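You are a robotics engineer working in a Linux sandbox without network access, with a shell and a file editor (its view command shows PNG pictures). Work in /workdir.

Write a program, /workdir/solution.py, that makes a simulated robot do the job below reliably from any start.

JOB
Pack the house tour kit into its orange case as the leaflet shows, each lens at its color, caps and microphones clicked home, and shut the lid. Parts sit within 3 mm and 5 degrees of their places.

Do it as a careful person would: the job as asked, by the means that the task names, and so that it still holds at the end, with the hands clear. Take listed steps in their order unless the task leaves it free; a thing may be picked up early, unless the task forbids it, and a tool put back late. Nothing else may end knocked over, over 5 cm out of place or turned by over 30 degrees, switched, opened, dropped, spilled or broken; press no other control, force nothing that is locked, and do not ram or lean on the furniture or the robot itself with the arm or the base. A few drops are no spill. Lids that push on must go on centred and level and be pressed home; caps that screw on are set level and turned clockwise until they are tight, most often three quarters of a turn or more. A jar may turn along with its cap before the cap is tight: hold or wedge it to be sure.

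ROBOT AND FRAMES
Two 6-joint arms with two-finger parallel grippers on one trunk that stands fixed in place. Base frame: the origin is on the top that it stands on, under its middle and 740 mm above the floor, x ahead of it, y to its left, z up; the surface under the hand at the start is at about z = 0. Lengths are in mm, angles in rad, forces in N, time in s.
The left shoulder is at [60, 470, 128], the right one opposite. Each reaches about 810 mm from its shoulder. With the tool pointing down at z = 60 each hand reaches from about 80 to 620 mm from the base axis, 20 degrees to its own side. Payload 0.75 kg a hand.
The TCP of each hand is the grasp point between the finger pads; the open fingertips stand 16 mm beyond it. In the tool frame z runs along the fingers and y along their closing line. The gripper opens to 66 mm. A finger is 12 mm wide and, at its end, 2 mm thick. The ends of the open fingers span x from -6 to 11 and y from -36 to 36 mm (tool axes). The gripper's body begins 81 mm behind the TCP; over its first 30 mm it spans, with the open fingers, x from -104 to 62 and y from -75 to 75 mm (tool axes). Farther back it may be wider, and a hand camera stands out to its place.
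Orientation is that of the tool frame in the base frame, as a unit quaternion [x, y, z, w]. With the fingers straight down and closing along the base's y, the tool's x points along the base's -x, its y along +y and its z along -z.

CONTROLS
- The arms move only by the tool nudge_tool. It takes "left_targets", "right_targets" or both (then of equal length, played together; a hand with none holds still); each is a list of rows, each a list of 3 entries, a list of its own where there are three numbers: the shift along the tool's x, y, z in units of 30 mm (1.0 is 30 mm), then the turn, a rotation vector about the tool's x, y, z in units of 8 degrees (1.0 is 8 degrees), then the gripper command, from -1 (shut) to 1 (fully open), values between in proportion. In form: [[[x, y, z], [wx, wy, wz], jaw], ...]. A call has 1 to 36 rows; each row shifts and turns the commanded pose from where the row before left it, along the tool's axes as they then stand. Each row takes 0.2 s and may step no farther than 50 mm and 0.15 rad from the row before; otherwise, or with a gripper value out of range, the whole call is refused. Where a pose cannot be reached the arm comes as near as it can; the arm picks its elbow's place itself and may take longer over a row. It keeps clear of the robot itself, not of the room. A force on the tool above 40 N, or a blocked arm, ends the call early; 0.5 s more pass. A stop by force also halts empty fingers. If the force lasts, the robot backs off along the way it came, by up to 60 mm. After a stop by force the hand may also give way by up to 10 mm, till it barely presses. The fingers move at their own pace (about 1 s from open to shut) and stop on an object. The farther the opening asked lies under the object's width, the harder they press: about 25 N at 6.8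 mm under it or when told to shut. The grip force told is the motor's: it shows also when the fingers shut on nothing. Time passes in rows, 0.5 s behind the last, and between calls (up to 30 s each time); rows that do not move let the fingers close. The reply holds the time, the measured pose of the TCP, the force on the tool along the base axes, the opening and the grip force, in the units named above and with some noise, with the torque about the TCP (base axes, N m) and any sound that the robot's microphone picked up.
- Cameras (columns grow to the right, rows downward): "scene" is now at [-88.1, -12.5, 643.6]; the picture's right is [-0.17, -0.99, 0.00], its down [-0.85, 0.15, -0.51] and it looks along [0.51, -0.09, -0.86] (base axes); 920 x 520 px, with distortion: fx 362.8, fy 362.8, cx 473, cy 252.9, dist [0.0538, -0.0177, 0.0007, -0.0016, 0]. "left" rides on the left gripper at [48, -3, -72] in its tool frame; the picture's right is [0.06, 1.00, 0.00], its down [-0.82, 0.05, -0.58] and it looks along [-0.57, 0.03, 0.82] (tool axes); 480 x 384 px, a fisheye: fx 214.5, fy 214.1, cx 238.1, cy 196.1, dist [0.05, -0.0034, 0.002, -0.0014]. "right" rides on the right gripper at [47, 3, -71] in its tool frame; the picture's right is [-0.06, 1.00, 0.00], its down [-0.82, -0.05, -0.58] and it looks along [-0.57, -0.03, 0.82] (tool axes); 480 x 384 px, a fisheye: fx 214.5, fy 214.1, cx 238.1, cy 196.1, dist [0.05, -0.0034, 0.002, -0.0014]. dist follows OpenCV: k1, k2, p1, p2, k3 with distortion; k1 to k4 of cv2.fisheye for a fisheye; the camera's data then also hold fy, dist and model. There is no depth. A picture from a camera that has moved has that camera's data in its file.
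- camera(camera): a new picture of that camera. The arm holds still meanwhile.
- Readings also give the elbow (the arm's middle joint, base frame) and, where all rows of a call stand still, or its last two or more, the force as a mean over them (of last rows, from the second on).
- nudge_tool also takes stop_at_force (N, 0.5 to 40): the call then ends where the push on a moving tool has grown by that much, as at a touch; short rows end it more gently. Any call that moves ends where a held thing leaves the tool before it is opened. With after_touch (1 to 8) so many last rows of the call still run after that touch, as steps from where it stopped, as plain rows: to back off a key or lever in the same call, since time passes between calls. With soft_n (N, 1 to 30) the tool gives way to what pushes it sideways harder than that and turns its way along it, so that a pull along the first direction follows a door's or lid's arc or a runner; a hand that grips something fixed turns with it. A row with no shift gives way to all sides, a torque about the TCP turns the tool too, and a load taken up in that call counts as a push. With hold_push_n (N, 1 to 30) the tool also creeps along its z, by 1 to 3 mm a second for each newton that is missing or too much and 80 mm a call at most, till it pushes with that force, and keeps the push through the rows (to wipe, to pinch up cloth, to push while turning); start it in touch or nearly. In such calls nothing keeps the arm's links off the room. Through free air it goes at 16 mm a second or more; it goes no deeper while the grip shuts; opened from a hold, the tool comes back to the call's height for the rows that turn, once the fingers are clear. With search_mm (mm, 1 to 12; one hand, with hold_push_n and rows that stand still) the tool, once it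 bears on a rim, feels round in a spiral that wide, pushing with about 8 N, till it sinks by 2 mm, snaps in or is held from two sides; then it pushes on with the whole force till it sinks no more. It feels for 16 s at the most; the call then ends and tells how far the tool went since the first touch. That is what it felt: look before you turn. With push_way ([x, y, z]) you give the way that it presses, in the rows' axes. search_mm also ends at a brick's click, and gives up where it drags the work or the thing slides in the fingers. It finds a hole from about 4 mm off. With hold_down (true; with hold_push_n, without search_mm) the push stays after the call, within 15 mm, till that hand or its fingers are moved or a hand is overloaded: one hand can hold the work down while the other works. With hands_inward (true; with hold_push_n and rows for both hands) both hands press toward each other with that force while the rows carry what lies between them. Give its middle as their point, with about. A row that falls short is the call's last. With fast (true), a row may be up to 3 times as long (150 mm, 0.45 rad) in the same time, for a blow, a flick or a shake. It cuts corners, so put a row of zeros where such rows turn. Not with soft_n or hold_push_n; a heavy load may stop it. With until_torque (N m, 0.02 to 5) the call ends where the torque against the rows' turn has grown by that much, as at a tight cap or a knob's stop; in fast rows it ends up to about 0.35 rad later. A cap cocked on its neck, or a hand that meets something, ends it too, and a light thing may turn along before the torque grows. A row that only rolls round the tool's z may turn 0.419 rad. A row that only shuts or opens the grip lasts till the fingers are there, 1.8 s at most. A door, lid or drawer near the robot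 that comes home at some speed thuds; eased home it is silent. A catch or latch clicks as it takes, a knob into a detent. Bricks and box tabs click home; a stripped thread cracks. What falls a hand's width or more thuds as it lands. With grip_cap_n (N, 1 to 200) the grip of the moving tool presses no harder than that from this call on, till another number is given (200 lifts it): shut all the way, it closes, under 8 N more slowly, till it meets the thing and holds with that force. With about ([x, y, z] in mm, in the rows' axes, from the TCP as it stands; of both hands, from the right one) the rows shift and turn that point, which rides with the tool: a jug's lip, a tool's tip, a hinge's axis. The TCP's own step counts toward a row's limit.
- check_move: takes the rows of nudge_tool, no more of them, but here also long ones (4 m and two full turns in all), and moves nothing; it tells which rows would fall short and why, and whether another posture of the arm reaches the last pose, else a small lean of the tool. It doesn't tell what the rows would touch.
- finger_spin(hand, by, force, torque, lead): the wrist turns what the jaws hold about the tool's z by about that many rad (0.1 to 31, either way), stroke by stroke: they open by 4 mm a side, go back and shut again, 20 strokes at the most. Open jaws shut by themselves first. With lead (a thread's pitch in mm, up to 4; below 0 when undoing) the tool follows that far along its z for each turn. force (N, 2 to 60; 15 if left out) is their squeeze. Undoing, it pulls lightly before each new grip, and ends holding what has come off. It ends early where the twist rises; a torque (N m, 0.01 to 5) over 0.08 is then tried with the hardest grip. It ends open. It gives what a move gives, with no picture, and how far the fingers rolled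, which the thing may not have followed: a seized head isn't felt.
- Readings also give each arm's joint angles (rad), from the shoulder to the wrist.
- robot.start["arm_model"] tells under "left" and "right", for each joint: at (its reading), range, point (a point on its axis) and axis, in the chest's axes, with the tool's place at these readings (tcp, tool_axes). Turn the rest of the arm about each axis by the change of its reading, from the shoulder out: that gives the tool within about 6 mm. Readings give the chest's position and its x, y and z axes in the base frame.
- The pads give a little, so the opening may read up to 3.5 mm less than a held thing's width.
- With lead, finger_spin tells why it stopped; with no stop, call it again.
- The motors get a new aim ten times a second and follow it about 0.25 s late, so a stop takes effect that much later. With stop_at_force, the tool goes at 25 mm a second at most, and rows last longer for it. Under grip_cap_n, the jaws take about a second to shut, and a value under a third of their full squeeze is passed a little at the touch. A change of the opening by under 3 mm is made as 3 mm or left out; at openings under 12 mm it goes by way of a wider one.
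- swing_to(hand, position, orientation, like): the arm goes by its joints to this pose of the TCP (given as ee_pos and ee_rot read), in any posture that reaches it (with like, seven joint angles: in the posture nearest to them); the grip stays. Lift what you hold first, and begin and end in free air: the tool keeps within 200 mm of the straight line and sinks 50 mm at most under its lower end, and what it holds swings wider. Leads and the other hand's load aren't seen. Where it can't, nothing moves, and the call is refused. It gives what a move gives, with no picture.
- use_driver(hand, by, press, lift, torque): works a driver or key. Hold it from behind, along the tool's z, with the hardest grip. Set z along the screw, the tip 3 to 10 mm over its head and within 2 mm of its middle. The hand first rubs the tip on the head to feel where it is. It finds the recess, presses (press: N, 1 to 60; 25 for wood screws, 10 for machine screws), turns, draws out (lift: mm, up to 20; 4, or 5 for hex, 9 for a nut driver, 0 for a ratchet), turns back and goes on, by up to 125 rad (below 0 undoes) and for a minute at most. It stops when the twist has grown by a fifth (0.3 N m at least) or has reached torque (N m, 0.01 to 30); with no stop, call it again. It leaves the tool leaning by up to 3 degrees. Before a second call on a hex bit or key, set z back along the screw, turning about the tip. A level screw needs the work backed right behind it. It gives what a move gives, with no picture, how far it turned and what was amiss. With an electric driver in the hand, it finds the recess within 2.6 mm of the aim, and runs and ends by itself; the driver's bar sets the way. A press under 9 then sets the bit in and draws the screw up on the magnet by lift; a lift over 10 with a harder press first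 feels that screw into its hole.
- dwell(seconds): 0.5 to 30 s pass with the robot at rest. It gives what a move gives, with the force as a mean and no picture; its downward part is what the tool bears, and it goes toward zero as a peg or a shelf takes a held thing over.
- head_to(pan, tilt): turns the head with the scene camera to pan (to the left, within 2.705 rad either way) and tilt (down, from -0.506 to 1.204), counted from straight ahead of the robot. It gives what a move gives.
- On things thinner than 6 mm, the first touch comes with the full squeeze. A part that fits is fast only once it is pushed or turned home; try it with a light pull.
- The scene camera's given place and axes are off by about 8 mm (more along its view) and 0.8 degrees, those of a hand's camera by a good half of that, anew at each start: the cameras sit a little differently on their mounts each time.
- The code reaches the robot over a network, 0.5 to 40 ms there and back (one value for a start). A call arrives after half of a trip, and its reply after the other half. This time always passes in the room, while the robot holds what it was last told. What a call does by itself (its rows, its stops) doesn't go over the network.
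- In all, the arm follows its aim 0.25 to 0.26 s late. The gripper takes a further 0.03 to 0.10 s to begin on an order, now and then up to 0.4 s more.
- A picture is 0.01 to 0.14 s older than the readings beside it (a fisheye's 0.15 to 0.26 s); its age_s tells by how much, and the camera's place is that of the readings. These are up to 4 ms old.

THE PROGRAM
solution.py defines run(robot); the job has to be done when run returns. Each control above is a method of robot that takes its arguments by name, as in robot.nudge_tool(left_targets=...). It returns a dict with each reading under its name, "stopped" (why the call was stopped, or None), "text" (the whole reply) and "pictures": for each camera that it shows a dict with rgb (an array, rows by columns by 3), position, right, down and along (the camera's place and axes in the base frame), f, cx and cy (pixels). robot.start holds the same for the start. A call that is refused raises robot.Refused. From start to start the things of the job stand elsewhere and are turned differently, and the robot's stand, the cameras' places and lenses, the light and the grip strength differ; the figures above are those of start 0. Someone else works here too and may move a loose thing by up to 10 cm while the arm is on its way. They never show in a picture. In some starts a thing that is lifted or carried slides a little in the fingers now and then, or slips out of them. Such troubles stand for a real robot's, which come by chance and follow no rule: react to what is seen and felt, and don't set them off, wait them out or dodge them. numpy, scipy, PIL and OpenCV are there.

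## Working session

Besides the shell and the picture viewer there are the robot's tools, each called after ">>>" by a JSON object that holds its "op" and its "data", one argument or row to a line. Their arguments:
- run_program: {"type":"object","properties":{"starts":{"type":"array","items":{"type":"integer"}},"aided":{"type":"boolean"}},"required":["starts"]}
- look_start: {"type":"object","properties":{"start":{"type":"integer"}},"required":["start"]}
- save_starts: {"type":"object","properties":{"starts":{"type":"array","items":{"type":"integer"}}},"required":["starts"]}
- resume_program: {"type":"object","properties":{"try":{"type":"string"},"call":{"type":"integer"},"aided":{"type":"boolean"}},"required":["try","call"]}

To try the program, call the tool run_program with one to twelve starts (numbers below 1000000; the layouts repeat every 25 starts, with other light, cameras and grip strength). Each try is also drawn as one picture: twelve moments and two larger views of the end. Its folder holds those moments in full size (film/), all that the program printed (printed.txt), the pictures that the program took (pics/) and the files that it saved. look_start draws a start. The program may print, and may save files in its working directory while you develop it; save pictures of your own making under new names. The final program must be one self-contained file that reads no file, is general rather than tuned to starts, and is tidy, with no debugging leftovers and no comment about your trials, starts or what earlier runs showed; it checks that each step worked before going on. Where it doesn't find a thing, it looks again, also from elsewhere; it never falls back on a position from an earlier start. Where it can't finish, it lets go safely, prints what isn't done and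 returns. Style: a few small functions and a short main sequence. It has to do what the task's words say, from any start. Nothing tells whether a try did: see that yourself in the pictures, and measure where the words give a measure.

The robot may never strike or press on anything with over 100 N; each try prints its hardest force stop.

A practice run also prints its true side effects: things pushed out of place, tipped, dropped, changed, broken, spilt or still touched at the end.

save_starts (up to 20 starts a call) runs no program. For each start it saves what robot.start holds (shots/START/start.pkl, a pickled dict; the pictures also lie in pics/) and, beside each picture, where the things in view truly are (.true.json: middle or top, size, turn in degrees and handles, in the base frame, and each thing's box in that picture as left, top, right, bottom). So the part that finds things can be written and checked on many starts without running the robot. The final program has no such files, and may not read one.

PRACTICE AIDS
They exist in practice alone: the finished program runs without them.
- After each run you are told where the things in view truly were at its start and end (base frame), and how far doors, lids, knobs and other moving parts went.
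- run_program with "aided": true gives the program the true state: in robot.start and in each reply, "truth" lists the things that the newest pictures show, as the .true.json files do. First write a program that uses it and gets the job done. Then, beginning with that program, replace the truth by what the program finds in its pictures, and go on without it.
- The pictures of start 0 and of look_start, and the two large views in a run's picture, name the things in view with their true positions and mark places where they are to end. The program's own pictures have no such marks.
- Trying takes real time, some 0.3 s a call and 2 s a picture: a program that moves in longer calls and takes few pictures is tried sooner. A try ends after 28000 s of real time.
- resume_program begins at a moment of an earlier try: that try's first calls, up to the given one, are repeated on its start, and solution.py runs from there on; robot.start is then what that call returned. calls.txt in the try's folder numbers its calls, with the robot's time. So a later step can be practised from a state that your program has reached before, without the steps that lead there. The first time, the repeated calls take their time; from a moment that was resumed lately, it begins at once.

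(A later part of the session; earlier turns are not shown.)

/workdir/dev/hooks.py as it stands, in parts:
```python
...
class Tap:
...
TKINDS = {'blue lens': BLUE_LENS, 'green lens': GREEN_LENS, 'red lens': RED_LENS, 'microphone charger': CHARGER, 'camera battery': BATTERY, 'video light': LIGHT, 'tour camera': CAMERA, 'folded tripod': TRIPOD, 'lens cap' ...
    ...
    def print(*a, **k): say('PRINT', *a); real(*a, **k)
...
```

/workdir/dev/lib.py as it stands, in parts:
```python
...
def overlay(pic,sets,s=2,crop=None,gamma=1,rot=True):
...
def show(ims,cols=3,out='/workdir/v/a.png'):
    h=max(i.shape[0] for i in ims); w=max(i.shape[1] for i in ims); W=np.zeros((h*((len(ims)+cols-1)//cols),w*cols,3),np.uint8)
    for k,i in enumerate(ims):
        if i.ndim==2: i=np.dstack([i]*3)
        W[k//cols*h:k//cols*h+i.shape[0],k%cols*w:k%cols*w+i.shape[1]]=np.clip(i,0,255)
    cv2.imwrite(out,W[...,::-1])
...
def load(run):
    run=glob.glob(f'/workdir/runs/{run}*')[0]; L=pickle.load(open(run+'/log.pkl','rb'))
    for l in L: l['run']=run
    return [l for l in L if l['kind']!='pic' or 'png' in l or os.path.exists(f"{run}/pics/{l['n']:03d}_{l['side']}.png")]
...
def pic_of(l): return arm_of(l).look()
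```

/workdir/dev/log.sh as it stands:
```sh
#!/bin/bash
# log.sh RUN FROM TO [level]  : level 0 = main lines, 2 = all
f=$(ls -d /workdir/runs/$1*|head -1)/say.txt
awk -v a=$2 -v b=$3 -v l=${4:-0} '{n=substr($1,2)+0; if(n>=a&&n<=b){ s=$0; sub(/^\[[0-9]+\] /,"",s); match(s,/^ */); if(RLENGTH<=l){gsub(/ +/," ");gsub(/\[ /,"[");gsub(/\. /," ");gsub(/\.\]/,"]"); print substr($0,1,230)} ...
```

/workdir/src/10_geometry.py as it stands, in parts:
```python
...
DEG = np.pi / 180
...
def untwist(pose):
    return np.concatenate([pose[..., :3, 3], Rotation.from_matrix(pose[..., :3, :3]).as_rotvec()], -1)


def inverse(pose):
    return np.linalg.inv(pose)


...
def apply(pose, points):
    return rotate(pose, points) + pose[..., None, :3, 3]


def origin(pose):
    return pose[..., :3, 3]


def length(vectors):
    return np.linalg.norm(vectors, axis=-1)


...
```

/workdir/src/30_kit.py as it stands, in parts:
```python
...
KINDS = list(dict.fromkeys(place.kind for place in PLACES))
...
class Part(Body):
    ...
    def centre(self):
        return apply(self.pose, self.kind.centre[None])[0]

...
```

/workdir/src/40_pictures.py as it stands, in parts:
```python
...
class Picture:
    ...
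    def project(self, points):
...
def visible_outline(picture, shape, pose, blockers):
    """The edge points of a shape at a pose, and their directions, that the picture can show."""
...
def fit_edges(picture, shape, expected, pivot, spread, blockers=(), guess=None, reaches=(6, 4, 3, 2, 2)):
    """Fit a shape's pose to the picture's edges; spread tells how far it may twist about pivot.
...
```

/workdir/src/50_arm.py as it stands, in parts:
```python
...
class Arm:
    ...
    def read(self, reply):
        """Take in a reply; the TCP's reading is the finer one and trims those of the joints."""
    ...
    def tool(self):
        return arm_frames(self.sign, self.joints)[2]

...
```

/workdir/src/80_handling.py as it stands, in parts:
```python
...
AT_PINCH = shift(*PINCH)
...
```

```bash
cd /workdir; dev/log.sh 019_start18 49 108 3 | cut -c1-160; echo; dev/log.sh 019_start18 650 2000 0 | cut -c1-160 | head -120
```

```text
[50] hold 0.93 0.93 [-0.4 -0 0.5 -0 -0.2 0 ]
[52] hold 0.84 0.82 [-0.3 -0 0.4 0 -0.1 0.1]
[52] case 0 0.87 [-0.2 0.7 -0.1]
[54] hold 0.89 0.88 [-0.4 0 0.4 0 -0.1 0.1]
[54] case 0 0.88 [-0.4 -0.2 0.2]
[55] home [-0.6 1.4 -4.5]
[56] home [0.5 0.2 3.9]
[57] home [1.2 -0.9 3.1]
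[58] home [-0.4 0.6 3.9]
[59] home [0.3 -0.8 -0.9]
[59] OFFER (0, 0) [0.7 0.4 2.6 0.2 -0.2 0.1] T 2.9 -0.0 z19.0 yaw 0 tilt 0
[60] sink 1.9 [-0.2 0.1 -0.1] -0.8 
[61] sink 3.8 [-0.1 -0.1 -0.2] 1.3 
[62] sink 5.7 [-0.1 -0.2 -2.3] 2.3 
[63] sink 7.6 [0.1 0 -4.8] 0.7 
[64] hold 0.79 0.76 [0.1 0.1 -0.2 0 0.2 0.2]
[64] case 0 0.89 [-0.3 0.7 -2.1]
[64] MISSED [0.7 0.8 0.5 0.3 -0.1 -0 ] T 1.9 -0.1 z14.0 yaw 0 tilt 0
[67] hold 0.81 0.8 [-0.2 -0 0.3 0 -0 0.1]
[67] case 0 0.87 [0.4 -0.5 1.9]
[68] home [-0.5 -1 4 ]
[69] home [-1 -0.2 0.9]
[70] home [-1 -0.1 -3.1]
[71] home [0.4 -1 2.5]
[72] home [0.8 -1 4.4]
[73] home [-0.6 1 -4.4]
[74] home [-0.6 1 -2.1]
[74] OFFER (0, 0) [-1 -0.7 1.4 -0.1 0.2 -0.1] T 1.0 -1.2 z18.0 yaw 0 tilt 0
[75] sink 1.6 [0 0 0] 0.3 
[76] sink 3.2 [0.3 -0.3 -0.1] -0.1 
[77] sink 4.8 [0.7 -1.2 -0.2] -0.2 
[78] sink 6.4 [0.9 -1.4 -0.3] 0.9 
[79] hold 0.81 0.83 [-0.2 0.1 0 0.1 0.2 0.2]
[79] case 0 0.88 [-0.3 -0.5 0.2]
[79] MISSED [-0.1 0.7 1.2 0.2 0.1 -0.1] T 1.9 -0.1 z17.0 yaw 0 tilt 0
[82] hold 0.82 0.8 [-0.3 -0 0.3 0 -0 0.1]
[82] case 0 0.85 [0.1 0.2 -0.2]
[83] home [1.4 -0.3 6.8]
[84] home [-0.5 0.3 -2.1]
[85] home [0.2 -0.6 1.2]
[85] OFFER (1.3, 0) [1.9 0.2 4.7 0.1 -0.1 -0.1] T 3.9 0.1 z21.0 yaw 0 tilt 0
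[86] sink 1.9 [0 -0.1 -1.5] 1.2 
[87] sink 3.9 [-0.4 0.5 -4.6] 1.3 
[88] sink 5.8 [0 -0 -4.8] 0.9 
[89] sink 7.8 [0.1 -0.2 -5.2] 3.0 
[90] sink 9.7 [0.6 -0.8 -5.4] 6.6 
[91] hold 0.79 0.71 [0.1 0.1 -0.2 0 0.2 0.2]
[91] case 0 0.88 [-0 0.3 -0.1]
[91] MISSED [2.4 1 -0.2 0.3 -0.2 -0.2] T 4.9 0.2 z15.0 yaw 0 tilt 1
[94] hold 0.9 0.87 [-0.4 0 0.3 0.1 -0.1 0.2]
[94] case 0 0.87 [1.1 -0.4 0.3]
[95] home [-1.8 0.2 -2.7]
[96] home [-0.9 -0.7 6.3]
[97] home [0.4 -1.9 5.5]
[98] home [-0.6 0.6 -2.1]
[99] home [0.5 -1.4 4.8]
[100] home [-0.6 1.2 -3.5]
[101] home [-0.2 0.7 -1.7]
[101] OFFER (-1.3, 0) [-2 -0.3 1.8 -0.1 0.1 -0.1] T -0.2 0.7 z18.0 yaw 0 tilt 0
[102] sink 1.7 [0.3 -0.4 -0.2] -1.1 
[103] sink 3.4 [0.3 -0.4 -1.6] -0.9 
[104] sink 5.1 [0.3 -0.4 -2 ] 3.3 
[105] sink 6.8 [0.7 -1.1 -2.8] 1.7 
[106] hold 0.79 0.82 [-0.4 0.1 0.4 0 0.1 0.1]
[106] case 0 0.87 [-1.1 0.3 -0.4]
[106] MISSED [-0.9 1.6 -0.8 0.4 -0.2 0.1] T 0.8 0.8 z15.0 yaw 0 tilt 1

[652] examine 0.89 0.57 0.8 E 1 1 -0 y0
[660] grip 34.0 32.5 [-0.3 -0.6 0.4 -0.1 -0.2 0.1]
[668] OFFER (0, 0) [-0.4 0.1 4 0.1 -0.2 0.1] T -2.0 0.3 z19.0 yaw 0 tilt 0
[674] slipped 0.69 0.6 [-0.1 -0 1.2 0.1 3.2 0 ]
[674] IN [-1 0.2 -4.8 -1.3 2.3 0.1] T -1.0 0.4 z10.0 yaw 0 tilt 0
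[679] BOTTOM -1.3 False
[682] SITS 0.59 [0.9 1.1 -5.1] T -1.0 0.4 z0.0 yaw 0 tilt 0
[682] MOVE red lens left 34.0 packs 15 1053.7
[685] examine 0.91 0.68 0.8 E 3 -1 -0 y0
[693] grip 34.0 32.8 [-0.2 -0.7 -0.4 0.1 0.1 -0.1]
[700] OFFER (0, 0) [0.2 0.2 3 0.2 -0 0.2] T -1.7 -0.9 z30.0 yaw 0 tilt 1
[706] IN [1.6 0.5 -6.1 0.3 -0.4 0.2] T -1.8 0.1 z21.0 yaw 0 tilt 1
[715] BOTTOM -0.2 False
[718] SITS 0.7 [1 0.9 -1.9] T -0.8 0.2 z0.0 yaw 0 tilt 0
[718] MOVE cap left 38.8 packs 0 1088.1
[721] examine 0.92 0.92 0.5 E 2 1 -0 y0
[729] grip 38.8 38.0 [0.4 -0.2 -0.5 0.1 0.1 -0.1]
[740] OFFER (0, 0) [-0.6 -0.5 3.7 0 -0 0.2] T -1.3 0.6 z11.0 yaw 0 tilt 1
[746] IN [-0.8 -0.8 -4.1 -0.1 0.1 0.4] T -1.2 -0.4 z3.0 yaw 0 tilt 1
[750] BOTTOM 0.8 True
[753] SITS 0.74 [1.1 1.1 -0.7] T -0.3 0.6 z0.0 yaw 0 tilt 0
[753] MOVE cap left 38.8 packs 0 1131.5
[756] examine 0.92 0.92 0.6 E 2 0 -0 y0
[759] grip 38.8 0 [0.8 0.6 11 -0 -0.2 -0.4]
[761] PRINT Setback: the grip missed the cap
[763] MOVE cap left 38.8 packs 0 1145.0
[766] examine 0.89 0.72 0.5 E 2 1 -0 y0
[769] grip 38.8 0 [0.4 0.8 10.9 0 -0.1 0 ]
[771] PRINT Setback: the grip missed the cap
[775] stock 6 [('cap', 0.92, 'E 2 1 0 y0')]
[775] inspected cap 0.92 E 2 -0 0 y0
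[775] MOVE cap left 38.8 packs 0 1161.0
[778] examine 0.92 0.96 0.5 E 2 0 -0 y0
[780] grip 38.8 0 [-0.5 -0.4 10.5 -0.1 -0.6 0.1]
[782] PRINT Setback: the grip missed the cap
[786] stock 6 [('cap', 0.92, 'E 1 0 0 y0')]
[786] inspected cap 0.92 E 2 0 0 y0
[786] MOVE cap left 38.8 packs 0 1173.6
[789] examine 0.92 0.88 0.2 E 2 0 -0 y0
[791] grip 38.8 0 [0.6 -0.1 9.5 -0.1 -0 0 ]
[793] PRINT Setback: the grip missed the cap
[797] stock 6 [('cap', 0.92, 'E 1 0 0 y0')]
[797] inspected cap 0.92 E 2 1 0 y0
[797] MOVE cap left 38.8 packs 0 1186.7
[800] examine 0.92 0.9 0.5 E 2 0 -0 y0
[803] grip 38.8 0 [1.4 0.8 11.8 -0.1 -0.1 -0 ]
[805] PRINT Setback: the grip missed the cap
[809] stock 6 [('cap', 0.92, 'E 1 0 0 y0')]
[809] inspected cap 0.92 E 2 -0 0 y0
[809] MOVE cap left 38.8 packs 0 1203.0
[812] examine 0.92 0.98 0.8 E 2 0 -0 y0
[815] grip 38.8 0 [1.1 -0.1 9 -0 -0 -0.1]
[817] PRINT Setback: the grip missed the cap
[817] PRINT Not done: a cap is not packed.
[819] stock 6 [('cap', 0.92, 'E 1 -0 0 y0')]
[819] inspected cap 0.92 E 2 0 0 y0
[819] MOVE cap left 38.8 packs 0 1216.8
[822] examine 0.92 0.86 0.4 E 2 0 -0 y0
[824] grip 38.8 0 [-0.3 -0.2 10.9 -0 -0.1 0 ]
[826] PRINT Setback: the grip missed the cap
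[830] stock 6 [('cap', 0.92, 'E 2 -0 0 y0')]
[830] inspected cap 0.92 E 2 0 0 y0
[830] MOVE cap left 38.8 packs 0 1230.3
[833] examine 0.92 0.86 0.3 E 2 0 -0 y0
[836] grip 38.8 0 [-0.9 0.4 10.8 -0 -0.4 -0.1]
[838] PRINT Setback: the grip missed the cap
[842] stock 6 [('cap', 0.91, 'E 1 0 0 y0')]
[842] inspected cap 0.92 E 2 0 0 y0
[842] MOVE cap left 38.8 packs 0 1246.4
[845] examine 0.92 0.9 0.4 E 2 0 -0 y0
[849] grip 38.8 0 [0.9 0.4 10.6 -0 0.1 -0.4]
[851] PRINT Setback: the grip missed the cap
[855] stock 6 [('cap', 0.92, 'E 1 0 0 y0')]
[855] inspected cap 0.92 E 2 0 0 y0
[855] MOVE cap left 38.8 packs 0 1264.9
[858] examine 0.92 0.94 0.6 E 2 0 -0 y0
[860] grip 38.8 0 [-0.4 0.2 10.2 0.1 -0.2 -0.1]
[862] PRINT Setback: the grip missed the cap
[866] stock 6 [('cap', 0.92, 'E 1 0 0 y0')]
[866] inspected cap 0.92 E 2 -0 0 y0
[866] MOVE cap left 38.8 packs 0 1278.4
[869] examine 0.92 0.86 0.5 E 2 0 -0 y0
[871] grip 38.8 0 [0.6 0.8 11.4 -0.1 -0.1 -0 ]
[873] PRINT Setback: the grip missed the cap
[877] stock 6 [('cap', 0.92, 'E 1 0 0 y0')]
[877] inspected cap 0.92 E 2 -0 0 y0
[877] MOVE cap left 38.8 packs 0 1291.8
[880] examine 0.92 0.92 0.5 E 2 0 0 y0
[882] grip 38.8 0 [0.4 0.3 8.7 -0 -0.1 0 ]
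[884] PRINT Setback: the grip missed the cap
[884] PRINT Not done: a cap is not packed.
[884] MOVE charger right 38.0 packs 15 1301.4
[888] examine 0.89 0.86 3.0 E 3 0 1 y-0
[896] grip 38.0 37.4 [0.4 -0.8 0.3 -0.1 0 -0.1]
[906] OFFER (0, 0) [0.2 0 4.1 -0 0.2 0.2] T 0.5 0.3 z20.0 yaw 0 tilt 0
[912] IN [0.4 0 -3.8 0 0.1 0 ] T -0.5 0.2 z11.0 yaw 0 tilt 0
[918] BOTTOM 0.4 False
[921] SITS 0.89 [0.6 0.2 0.2] T -0.5 0.2 z0.0 yaw 0 tilt 0
[921] MOVE microphone right 23.8 via 0 1350.4
[924] examine 0.91 0.7 1.1 E 4 0 -0 y0
[931] grip 23.8 23.0 [-1.4 0.4 -0.8 -0 -0.2 0.1]
[935] slipped 0.93 0.68 [0 0 -1.8 -0.1 3.7 0.1]
[941] put down [-0.1 1 0.5]
[943] MOVE microphone right 23.8 via 45 1377.7
[946] examine 0.8 0.86 1.4 E 2 0 -0 y-1
[952] grip 23.8 23.0 [-0.7 -0.5 -0.3 0.4 -0.1 0.3]
[954] slipped 0.96 0.83 [1 0.2 -2.4 -0 1.5 -0.2]
[961] put down [0.2 -0.3 2.3]
[963] MOVE microphone right 13.8 packs 0 1406.2
[966] examine 0.86 0.79 2.9 E 3 -0 -1 y-177
[973] grip 13.8 13.0 [-0.2 -0.1 -0.4 -0 -0.2 -0.5]
[975] slipped 0.9 0.78 [-1.5 0.1 2.8 -0.1 3.1 0.2]
[985] OFFER (0, 0) [0.4 -0.2 2.6 -0.1 -0.1 0.3] T 2.0 -0.2 z19.0 yaw -180 tilt 3
[990] IN [-0.2 0.3 -2.7 -0.1 0.1 0.3] T 0.9 0.7 z14.0 yaw -180 tilt 3
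[997] BOTTOM -3.4 True
[1000] SITS 0.81 [0.6 0.3 -0.1] T -0.1 0.7 z0.0 yaw -180 tilt 0
[1000] MOVE microphone right 27.8 via 45 1452.1
[1003] examine 0.84 0.85 1.4 E 1 -0 -1 y1
[1005] grip 27.8 0 [8.5 0.7 8.2 0.2 0 -0.2]
[1007] PRINT Setback: the grip missed the microphone
```

```bash
cd /workdir
cat > dev/h1.py <<'E'
exec(open('/workdir/dev/all.py').read())
KN={k.name:k for k in KINDS}
def truth_of(l,kind,pose):
    T=[t for t in (l['truth'] or []) if TKINDS.get(t['name']) is kind]
    if not T: return None
    c=apply(pose,kind.centre[None])[0]; t=min(T,key=lambda t:length(np.array(t['centre'])-c))
    return t if length(np.array(t['centre'])-c)<25 else None
out=[]
for run in sys.argv[1:]:
    L=[l for l in load(run) if l['kind']=='pic' and l['held']]
    g0=None
    for l in L:
        if l['tag']=='take': g0=l['grasp']; print()
        kind=KN[l['held']]; p=pic_of(l); tool=l['tool']; pinch=tool@AT_PINCH; e=tool@g0
        t=truth_of(l,kind,e)
        s=f"{l['n']:4d} {l['held'][:6]:6s} {l['tag'][:4]}"
        for sp in ((1.0,.2,.5,.002,.004,.002),(2,.2,5,.002,.004,.002),(1,.2,.5,.002,.2,.002),(5,.3,5,.005,.2,.01)):
            pose,sh=fit_edges(p,kind.shape,e,pinch,sp,reaches=(4,3,2,2)); d=untwist(inverse(pinch)@pose@inverse(e)@pinch)
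            s+=f" |{sh:.2f} {d[0]:4.1f} {d[2]:4.1f} {d[4]/DEG:4.1f}"
        if t:
            c=apply(e,kind.shape.corners)[:,Z]; tilt=np.arccos(np.clip(e[2,2],-1,1))/DEG
            s+=f" || dz {np.mean(t['foot_top_z'])-(c.min()+c.max())/2:4.1f} tilt {t['tilt']}/{tilt:.0f}"
        print(s)
E
python3 dev/h1.py 019_start18 | head -130
```

```text
  50 tripod take |0.93 -0.4  0.5 -0.2 |0.93 -0.4  0.5 -0.3 |0.93 -0.4  0.6 -0.4 |0.93 -0.4  0.6 -0.4 || dz  1.1 tilt 0/1
  52 tripod line |0.83 -0.3  0.4 -0.1 |0.82 -0.3  0.4 -0.2 |0.83 -0.2  0.5 -0.2 |0.84 -0.2  0.5 -0.3 || dz  0.0 tilt 1/1
  54 tripod line |0.87 -0.4  0.4 -0.1 |0.89 -0.4  0.5 -0.2 |0.88 -0.3  0.5 -0.2 |0.89 -0.3  0.5 -0.3 || dz  0.4 tilt 1/0
  64 tripod line |0.77  0.1 -0.2  0.2 |0.76  0.1 -0.2  0.2 |0.82 -0.0 -0.3  0.4 |0.79 -0.0 -0.5  0.7 || dz  0.6 tilt 0/0
  67 tripod line |0.81 -0.2  0.3 -0.0 |0.80 -0.3  0.3 -0.0 |0.80 -0.2  0.3 -0.0 |0.81 -0.3  0.3 -0.0 || dz  0.5 tilt 0/0
  79 tripod line |0.82 -0.2  0.0  0.2 |0.81 -0.2  0.0  0.2 |0.84 -0.2 -0.1  0.4 |0.81 -0.2 -0.2  0.5 || dz  0.6 tilt 0/0
  82 tripod line |0.80 -0.3  0.3 -0.0 |0.81 -0.3  0.4 -0.1 |0.81 -0.3  0.4 -0.1 |0.82 -0.3  0.4 -0.1 || dz  0.8 tilt 0/0
  91 tripod line |0.73  0.2 -0.2  0.2 |0.73  0.2 -0.2  0.2 |0.75  0.0 -0.4  0.6 |0.79 -0.1 -0.9  1.2 || dz  0.4 tilt 1/1
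  94 tripod line |0.88 -0.4  0.3 -0.1 |0.89 -0.4  0.4 -0.1 |0.86 -0.4  0.4 -0.2 |0.90 -0.4  0.4 -0.1 || dz  0.4 tilt 1/0
 106 tripod line |0.81 -0.5  0.4  0.1 |0.80 -0.5  0.4  0.0 |0.81 -0.5  0.3  0.2 |0.79 -0.5  0.2  0.3 || dz  0.6 tilt 1/1
 109 tripod line |0.86 -0.4  0.5 -0.1 |0.87 -0.4  0.6 -0.2 |0.85 -0.4  0.6 -0.3 |0.85 -0.4  0.6 -0.3 || dz  0.3 tilt 0/0
 119 tripod line |0.78  0.0  0.0  0.1 |0.78  0.0  0.0  0.1 |0.78  0.0 -0.1  0.2 |0.75  0.0 -0.2  0.3 || dz  0.7 tilt 0/0
 122 tripod line |0.90 -0.4  0.5 -0.1 |0.89 -0.4  0.5 -0.1 |0.88 -0.4  0.5 -0.2 |0.89 -0.4  0.5 -0.2 || dz  0.2 tilt 0/0
 133 tripod line |0.76  0.1 -0.4  0.5 |0.76  0.1 -0.5  0.6 |0.82 -0.2 -0.8  1.2 |0.80 -0.1 -0.9  1.4 || dz  0.1 tilt 0/1
 136 tripod line |0.83 -0.3  0.3  0.0 |0.80 -0.3  0.4 -0.0 |0.82 -0.3  0.3  0.0 |0.82 -0.3  0.4 -0.0 || dz  0.3 tilt 1/1
 151 tripod line |0.73  0.0  0.1  0.4 |0.73  0.0  0.2  0.3 |0.80  0.0 -0.3  0.9 |0.77  0.0 -0.4  1.1 || dz  0.7 tilt 0/1
 154 tripod line |0.79 -0.3  0.6  0.2 |0.78 -0.3  0.6  0.2 |0.78 -0.3  0.4  0.4 |0.80 -0.3  0.5  0.4 || dz  0.5 tilt 0/1
 162 tripod line |0.77 -0.0 -0.0  0.6 |0.77 -0.0 -0.0  0.6 |0.84 -0.2 -0.5  1.4 |0.82 -0.2 -0.6  1.6 || dz  0.5 tilt 0/1
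 165 tripod line |0.78 -0.3  0.5  0.2 |0.79 -0.3  0.6  0.2 |0.79 -0.3  0.4  0.5 |0.79 -0.3  0.5  0.4 || dz  0.7 tilt 0/1
 176 tripod line |0.75  0.2  0.2  0.3 |0.75  0.2  0.2  0.2 |0.82 -0.1 -0.4  1.3 |0.76 -0.2 -1.2  2.2 || dz  0.4 tilt 0/0
 179 tripod line |0.89 -0.4  0.7  0.1 |0.89 -0.4  0.7  0.0 |0.89 -0.4  0.7  0.2 |0.89 -0.4  0.7  0.1 || dz  1.1 tilt 1/2
 189 tripod line |0.89 -0.5  0.8  0.4 |0.86 -0.5  0.8  0.3 |0.84 -0.5  0.5  0.8 |0.84 -0.5  0.5  0.8 || dz  0.4 tilt 1/0
 197 tripod put_ |0.61 -0.4  1.2 -0.5 |0.61 -0.5  1.5 -0.6 |0.65 -0.4  1.6 -1.2 |0.64 -0.4  2.0 -1.4 || dz -2.9 tilt 2/0

 222 tripod take |0.93 -0.5 -0.3 -0.1 |0.95 -0.5 -0.4 -0.0 |0.94 -0.4 -0.3 -0.1 |0.93 -0.4 -0.2 -0.2 || dz  1.8 tilt 0/0
 224 tripod line |0.92 -0.6 -0.4  0.0 |0.91 -0.6 -0.4  0.0 |0.91 -0.6 -0.4  0.0 |0.93 -0.6 -0.4  0.1 || dz  1.5 tilt 1/0
 226 tripod line |0.89 -0.6 -0.3  0.0 |0.88 -0.6 -0.4  0.1 |0.87 -0.6 -0.4  0.0 |0.93 -0.6 -0.6  0.3 || dz  1.4 tilt 1/0
 233 tripod line |0.68 -0.0 -0.7 -0.1 |0.64  0.7 -1.1 -0.2 |0.64  0.7 -0.7 -0.7 |0.71  0.6 -1.1 -0.2 || dz  1.1 tilt 0/0

 257 camera take |0.76 -0.5  0.3  0.0 |0.73 -0.5  0.3  0.1 |0.75 -0.5  0.3  0.1 |0.82 -0.6  0.3  0.3 || dz  1.2 tilt 0/0
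 259 camera line |0.68 -0.6  0.4  0.6 |0.68 -0.6  0.5  0.6 |0.77 -0.7  0.7  1.2 |0.82 -0.8  1.1  1.3 || dz  1.2 tilt 0/0
 261 camera line |0.69 -0.4  0.2  0.4 |0.69 -0.5  0.3  0.5 |0.70 -0.5  0.5  1.1 |0.78 -0.7  0.8  1.2 || dz  1.1 tilt 0/1
 270 camera line |0.62 -0.7  0.6  0.4 |0.62 -0.7  0.7  0.5 |0.66 -0.7  0.7  0.9 |0.74 -0.8  1.1  1.2 || dz  1.1 tilt 0/0

 382 batter take |0.72 -0.5  0.6 -0.2 |0.66 -1.2  1.4  0.1 |0.80 -0.1  0.4 -1.3 |0.90 -4.5  6.7 -5.8 || dz -0.3 tilt 0/0
 389 batter put_ |0.95 -0.1 -0.3  0.3 |0.92 -0.1 -0.4  0.2 |0.95 -0.5 -0.1  1.4 |0.97 -0.6 -0.1  1.9 || dz  0.5 tilt 7/6

 410 batter take |0.92 -1.2 -0.6  0.2 |0.92 -1.1 -0.7  0.2 |1.00 -0.6 -0.8 -1.4 |1.00 -0.5 -0.9 -1.5 || dz  0.4 tilt 1/1
 412 batter line |1.00 -1.3 -0.1  0.3 |1.00 -1.3 -0.1  0.3 |1.00 -1.3 -0.1  0.6 |1.00 -1.3 -0.1  0.6 || dz  0.9 tilt 1/1
 414 batter line |1.00 -1.2 -0.3  0.3 |1.00 -1.2 -0.3  0.3 |1.00 -1.2 -0.2  0.6 |1.00 -1.2 -0.2  0.6 || dz  1.1 tilt 1/0
 423 batter line |1.00 -1.3 -0.1  0.3 |1.00 -1.3 -0.1  0.3 |1.00 -1.3 -0.1  0.6 |1.00 -1.3 -0.1  0.6 || dz  0.7 tilt 0/1
 426 batter line |0.97 -1.5  0.3  0.2 |0.89 -1.8  0.6  0.1 |0.97 -1.4  0.2  0.5 |1.00 -1.6  0.4  0.4 || dz  0.2 tilt 0/0
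 433 batter line |1.00 -1.3 -0.1  0.2 |1.00 -1.3 -0.1  0.2 |1.00 -1.4 -0.1  0.3 |1.00 -1.4 -0.0  0.3 || dz  0.8 tilt 0/0
 436 batter line |1.00 -1.3 -0.0  0.2 |1.00 -1.3 -0.0  0.2 |1.00 -1.3 -0.0  0.5 |1.00 -1.3 -0.0  0.5 || dz  0.9 tilt 0/0
 444 batter line |1.00 -1.3 -0.1  0.2 |1.00 -1.3 -0.1  0.2 |1.00 -1.3 -0.1  0.4 |1.00 -1.4 -0.1  0.4 || dz  0.9 tilt 0/0
 447 batter line |1.00 -1.4  0.1  0.2 |1.00 -1.4  0.1  0.2 |1.00 -1.3  0.0  0.5 |1.00 -1.4  0.1  0.5 || dz  0.8 tilt 0/0
 457 batter line |1.00 -1.3 -0.2  0.2 |1.00 -1.3 -0.2  0.2 |1.00 -1.3 -0.2  0.3 |1.00 -1.3 -0.2  0.3 || dz  1.2 tilt 0/0
 460 batter line |0.95 -1.6  0.3  0.2 |0.89 -1.8  0.6  0.1 |1.00 -1.5  0.2  0.5 |1.00 -1.6  0.4  0.5 || dz  1.2 tilt 0/0
 471 batter line |1.00 -1.4 -0.0  0.3 |1.00 -1.4 -0.0  0.3 |1.00 -1.4 -0.0  0.4 |1.00 -1.4  0.1  0.5 || dz  0.6 tilt 0/0
 474 batter line |0.97 -1.5  0.2  0.2 |0.92 -1.7  0.4  0.1 |1.00 -1.4  0.1  0.5 |1.00 -1.5  0.3  0.5 || dz  0.6 tilt 0/0
 490 batter line |0.80 -0.0  1.0 -0.4 |0.82 -0.5  2.5  0.0 |0.93 -0.7 -0.0 -4.3 |0.93 -0.7 -0.0 -4.3 || dz -3.3 tilt 2/1

 550 batter take |0.98 -0.2  0.5 -0.1 |0.98 -0.2  0.7 -0.1 |0.95 -0.2  0.5 -0.2 |1.00 -0.2  0.7 -0.1 || dz  0.4 tilt 1/0
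 552 batter line |0.95  0.0 -0.4 -0.2 |0.98  0.1 -0.7 -0.3 |0.95  0.1 -0.6 -0.6 |0.98  0.2 -0.7 -0.6 || dz -0.3 tilt 0/1
 554 batter line |1.00 -0.2 -0.2 -0.1 |1.00 -0.1 -0.3 -0.2 |1.00 -0.2 -0.2 -0.5 |0.98 -0.2 -0.2 -0.7 || dz -0.3 tilt 0/0
 565 batter line |0.95 -0.3 -0.1 -0.3 |0.95 -0.3 -0.1 -0.3 |1.00 -0.2 -0.2 -0.9 |1.00 -0.1 -0.2 -0.9 || dz  0.1 tilt 1/0
 568 batter line |0.93 -0.2 -0.1 -0.0 |0.93 -0.2 -0.2 -0.0 |1.00 -0.1 -0.2 -0.4 |1.00 -0.0 -0.3 -0.5 || dz -0.2 tilt 1/1
 578 batter line |0.90 -0.6  0.1 -0.5 |0.90 -0.6  0.2 -0.5 |1.00 -0.3 -0.1 -1.4 |1.00 -0.3 -0.1 -1.4 || dz  0.4 tilt 1/1

 623 blue l take |0.70 -0.5 -0.4  0.5 |0.67 -0.3 -0.6  0.4 |0.73 -0.7  0.0  1.9 |0.75 -0.7  0.0  1.9 || dz  1.4 tilt 1/0
 625 blue l line |0.63 -0.8 -0.1  0.4 |0.64 -0.8 -0.1  0.4 |0.66 -0.7 -0.1  2.1 |0.67 -0.7 -0.1  2.0 || dz  2.1 tilt 0/0
 627 blue l line |0.63 -0.8 -0.1  0.4 |0.62 -0.7 -0.2  0.4 |0.66 -0.6 -0.2  2.2 |0.68 -0.6 -0.2  2.2 || dz  1.9 tilt 0/1
 638 blue l line |0.57 -1.0  0.2  0.4 |0.53 -0.9  0.2  0.5 |0.65 -0.7 -0.1  2.3 |0.64 -0.7 -0.1  2.3 || dz  1.7 tilt 0/1

 662 green  take |0.70  0.2  0.2  0.3 |0.70  0.2  0.3  0.3 |0.71 -0.1  0.6  2.2 |0.74 -0.1  0.7  2.2 || dz  0.5 tilt 0/0
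 664 green  line |0.60  0.1  0.3  0.3 |0.61  0.0  0.6  0.3 |0.67 -0.2  1.2  2.5 |0.70 -0.4  1.7  2.6 || dz  0.0 tilt 1/1
 666 green  line |0.66  0.2  0.2  0.4 |0.68  0.2  0.3  0.4 |0.68 -0.2  1.0  2.6 |0.68 -0.3  1.3  2.7 || dz -0.1 tilt 0/0
 674 green  line |0.60  0.3 -0.0  0.3 |0.59  0.3  0.0  0.4 |0.70  0.2  0.7  3.7 |0.69 -0.2  1.2  3.1 || dz -0.5 tilt 0/1

 695 red le take |0.65 -0.8 -1.0  0.3 |0.66 -0.7 -1.2  0.2 |0.68 -1.0 -0.7  1.0 |0.68 -0.9 -0.9  0.9 || dz  1.0 tilt 0/0
 697 red le line |0.54 -0.6 -0.8  0.1 |0.58 -0.5 -1.1  0.1 |0.53 -0.2 -1.1 -1.4 |0.55  0.1 -1.6 -1.4 || dz  1.0 tilt 1/1
 699 red le line |0.53 -0.6 -0.8  0.2 |0.59 -0.5 -1.2  0.1 |0.51 -0.4 -1.0 -0.5 |0.49  0.2 -1.9 -1.4 || dz  1.1 tilt 1/1
 706 red le line |0.61 -1.6  0.2  0.0 |0.62 -1.7  0.4  0.1 |0.52 -0.7 -0.6 -2.7 |0.50 -0.7 -0.8 -2.8 || dz  1.3 tilt 1/1

 731 cap    take |0.90 -0.1 -1.1 -0.1 |0.90 -0.1 -1.2 -0.1 |0.90 -0.2 -1.0 -0.4 |0.90 -0.1 -1.1 -0.3 || dz  0.7 tilt 0/0
 733 cap    line |0.57 -0.2 -0.5 -0.1 |0.62 -0.2 -0.8 -0.1 |0.57 -0.4 -0.5 -1.0 |0.65 -0.2 -0.9 -0.9 || dz  0.1 tilt 1/1
 735 cap    line |0.57 -0.2 -0.8 -0.1 |0.68 -0.2 -1.1 -0.1 |0.68 -0.5 -0.5 -1.3 |0.68 -0.4 -0.7 -1.1 || dz  0.1 tilt 0/0
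 746 cap    line |0.70  0.2 -1.7 -0.1 |0.80  0.4 -2.1  0.0 |0.62 -0.0 -1.3 -1.1 |0.80  0.4 -2.1 -0.0 || dz  0.2 tilt 1/1

 898 charge take |0.77 -0.1 -0.6 -0.1 |0.77 -0.1 -0.6 -0.1 |0.80 -0.1 -0.5 -0.6 |0.80 -0.1 -0.5 -0.5 || dz  0.0 tilt 0/0
 900 charge line |0.80  0.1 -0.8 -0.2 |0.80  0.1 -0.8 -0.1 |0.82  0.1 -0.7 -0.6 |0.83  0.1 -0.7 -0.6 || dz -0.0 tilt 0/0
 902 charge line |0.80  0.1 -0.7 -0.1 |0.79  0.1 -0.8 -0.1 |0.81  0.1 -0.6 -0.6 |0.79  0.1 -0.7 -0.5 || dz -0.4 tilt 0/0
 912 charge line |0.82  0.0 -0.7 -0.1 |0.82  0.1 -0.7 -0.1 |0.84  0.1 -0.6 -0.5 |0.82  0.1 -0.7 -0.5 || dz -0.2 tilt 0/0

 933 microp take |0.85 -1.2 -0.2  0.1 |0.80 -1.1 -0.3  0.2 |0.70 -0.6 -0.5 -3.2 |0.70 -0.5 -0.8 -3.0 || dz  1.3 tilt 90/90
 935 microp put_ |0.81 -0.4 -0.9 -0.1 |0.79 -0.3 -1.1 -0.1 |0.81 -0.5 -0.8 -0.8 |0.81 -0.4 -1.0 -0.6 || dz  2.3 tilt 90/90

 954 microp take |0.83  0.0 -0.6  0.3 |0.83  0.8 -2.1  0.3 |0.92  0.3 -1.1  1.3 |0.96  1.0 -2.4  1.5 || dz  0.1 tilt 90/90
 956 microp put_ |0.72 -0.3 -0.1  0.4 |0.71 -0.1 -0.3  0.5 |1.00  0.2 -1.1  1.6 |1.00  1.0 -2.6  1.9 || dz  0.3 tilt 2/1

 975 microp take |0.78 -0.4  1.2  0.2 |0.80 -1.6  2.8  0.3 |0.83 -0.9  1.7  2.4 |0.90 -1.5  2.8  3.1 || dz  0.7 tilt 1/1
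 977 microp line |0.88  0.2  1.1  0.0 |0.88  0.0  1.6  0.0 |0.94 -0.2  1.0  2.1 |1.00 -0.7  2.3  2.5 || dz  0.1 tilt 3/3
 979 microp line |0.78  0.1  0.5  0.3 |0.81 -0.0  1.2  0.2 |0.94 -0.1  0.9  2.2 |0.97 -0.5  1.7  2.4 || dz  0.4 tilt 3/3
 990 microp line |0.77 -0.2  0.1  0.3 |0.72 -0.3  1.4  0.4 |0.83 -0.2  0.8  1.9 |0.87 -1.0  2.7  2.4 || dz  0.2 tilt 3/3
```

```bash
cd /workdir; cat > dev/h2.py <<'E'
exec(open('/workdir/dev/all.py').read())
KN={k.name:k for k in KINDS}
L=[l for l in load(sys.argv[1]) if l['kind']=='pic' and l['held']]
ims=[];g0=None
for l in L:
    if l['tag']=='take': g0=l['grasp']
    if str(l['n']) in sys.argv[2:]:
        kind=KN[l['held']]; p=pic_of(l); tool=l['tool']; pinch=tool@AT_PINCH; e=tool@g0
        pose,sh=fit_edges(p,kind.shape,e,pinch,(1.0,.2,.5,.002,.004,.002),reaches=(4,3,2,2))
        ims.append(overlay(p,[visible_outline(p,kind.shape,pose,[])[0]],s=3,crop=(apply(e,kind.centre[None])[0],70),gamma=.7))
show(ims,3)
E
python3 dev/h2.py 019_start18 382 412 664 697 733 975
```

```text
(no output)
```

View /workdir/v/a.png

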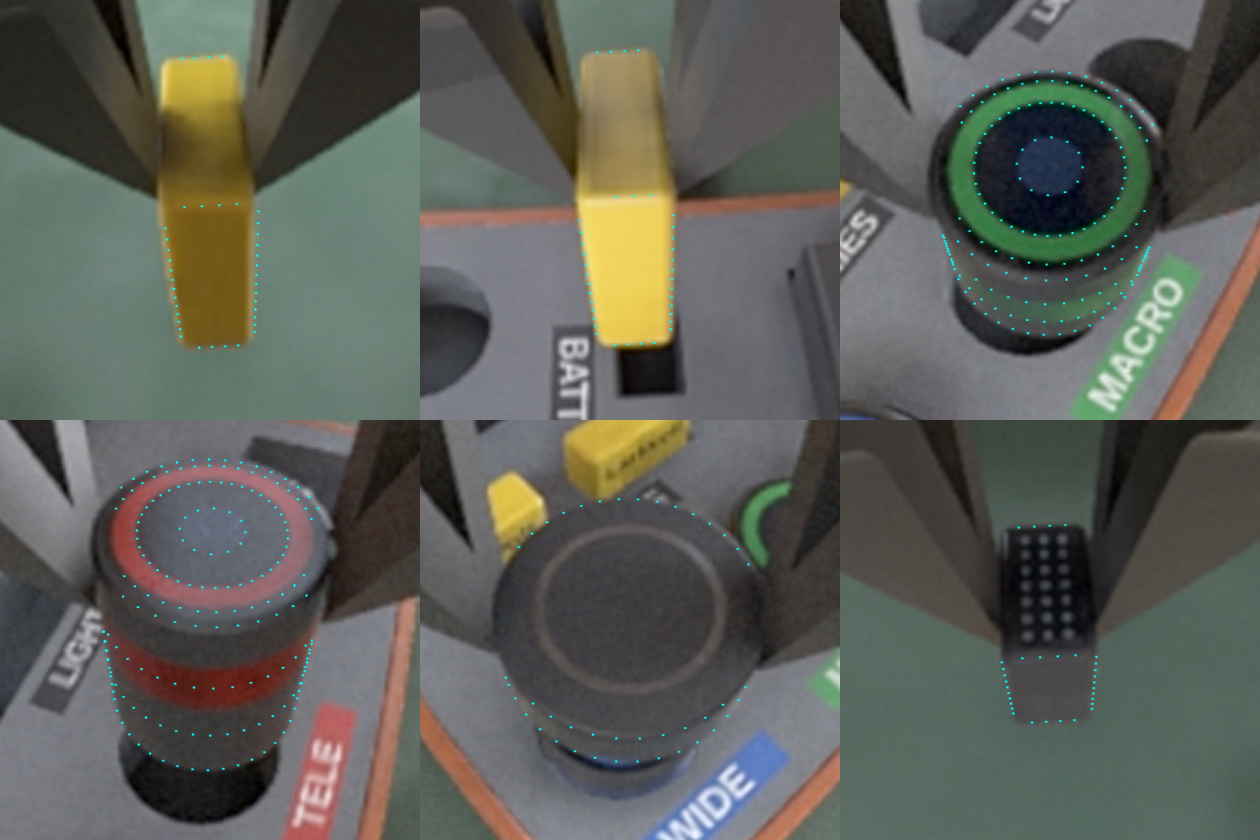

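```bash
cd /workdir; cat > dev/h3.py <<'E'
exec(open('/workdir/dev/all.py').read())
KN={k.name:k for k in KINDS}
for run in ('019_start18','019_start7'):
  L=[l for l in load(run) if l['kind']=='pic' and l['held']]
  for l in L:
    if l['tag']=='take' and ('lens' in l['held'] or l['held']=='cap'):
        kind=KN[l['held']]; p=pic_of(l); tool=l['tool']; pinch=tool@AT_PINCH; e=tool@l['grasp']
        pose,sh=fit_edges(p,kind.shape,e,pinch,(1.0,.2,.5,.002,.004,.002),reaches=(4,3,2,2))
        eye=origin(inverse(pose)@p.pose); a=np.arctan2(eye[1],eye[0]); h=kind.size[2]
        if l['held']=='cap':
            rs=np.arange(8,19,.5); an=np.linspace(0,6.28,60); P=np.stack([np.outer(rs,np.cos(an)),np.outer(rs,np.sin(an)),np.full((len(rs),60),12)],-1)
            c=cv2.remap(p.rgb,p.project(apply(pose,P.reshape(-1,3))).reshape(len(rs),60,2).astype(np.float32),None,1).mean(1); print('cap',dict(zip(rs,c[:,0].round()))); continue
        zs=np.arange(0,h,1.); an=a+np.linspace(-.7,.7,15); P=np.stack([17*np.cos(an)[None]+0*zs[:,None],17*np.sin(an)[None]+0*zs[:,None],zs[:,None]+0*an[None]],-1)
        c=cv2.remap(p.rgb,p.project(apply(pose,P.reshape(-1,3))).reshape(len(zs),15,2).astype(np.float32),None,1).mean(1); s=(c.max(1)-c.min(1))
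        on=zs[s>(s.max()+np.median(np.sort(s)[:8]))/2]; print(l['held'],h,on.min(),on.max(),s.round().astype(int))
E
python3 dev/h3.py | sed 's/np.float[0-9]*//g' | cut -c1-330
```

```text
blue lens 34.0 14.0 23.0 [19 17 15 13 12 10  9  9  9 10 11 12 16 21 25 29 33 35 36 36 35 33 29 24 19 13 10  8  7  6  6  4  3  3]
green lens 30.0 10.0 20.0 [18 16 14 12 11 10 11 13 15 19 24 29 33 37 40 41 41 40 37 33 27 21 16 11  8  7  6  6  6  6]
red lens 42.0 23.0 32.0 [15 11  7  6  5  5  5  5  6  6  6  6  6  6  5  5  5  5  5  5  8 15 27 39 47 49 49 49 50 51 51 49 40 23 10  6  5  6  5  5  5  5]
cap {(8.0): (43.0), (8.5): (44.0), (9.0): (44.0), (9.5): (44.0), (10.0): (44.0), (10.5): (44.0), (11.0): (44.0), (11.5): (47.0), (12.0): (56.0), (12.5): (63.0), (13.0): (62.0), (13.5): (53.0), (14.0): (46.0), (14.5): (44.0), (15.0): (44.0), (15.5): (44.0), (16.0): (43.0), (16.5): (44.0), (17.0): (43.0), (17.5): (43.0), (18.0): (
blue lens 34.0 9.0 33.0 [5 5 5 5 5 5 6 6 6 6 6 6 6 6 6 6 6 6 6 6 6 6 6 6 6 6 6 6 6 6 6 6 6 6]
green lens 30.0 0.0 20.0 [33 30 27 25 23 22 22 23 25 29 32 36 39 41 42 42 43 42 40 36 32 26 22 18 16 14 13 11  8  6]
red lens 42.0 40.0 41.0 [12 12 12 12 12 12 12 12 12 12 12 12 12 12 12 12 12 12 12 12 12 12 12 12 12 12 12 13 13 13 13 13 13 13 13 13 13 13 13 13 13 14]
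cap {(8.0): (42.0), (8.5): (42.0), (9.0): (42.0), (9.5): (42.0), (10.0): (43.0), (10.5): (44.0), (11.0): (45.0), (11.5): (48.0), (12.0): (55.0), (12.5): (61.0), (13.0): (63.0), (13.5): (58.0), (14.0): (52.0), (14.5): (50.0), (15.0): (50.0), (15.5): (51.0), (16.0): (52.0), (16.5): (53.0), (17.0): (54.0), (17.5): (54.0), (18.0): (
```

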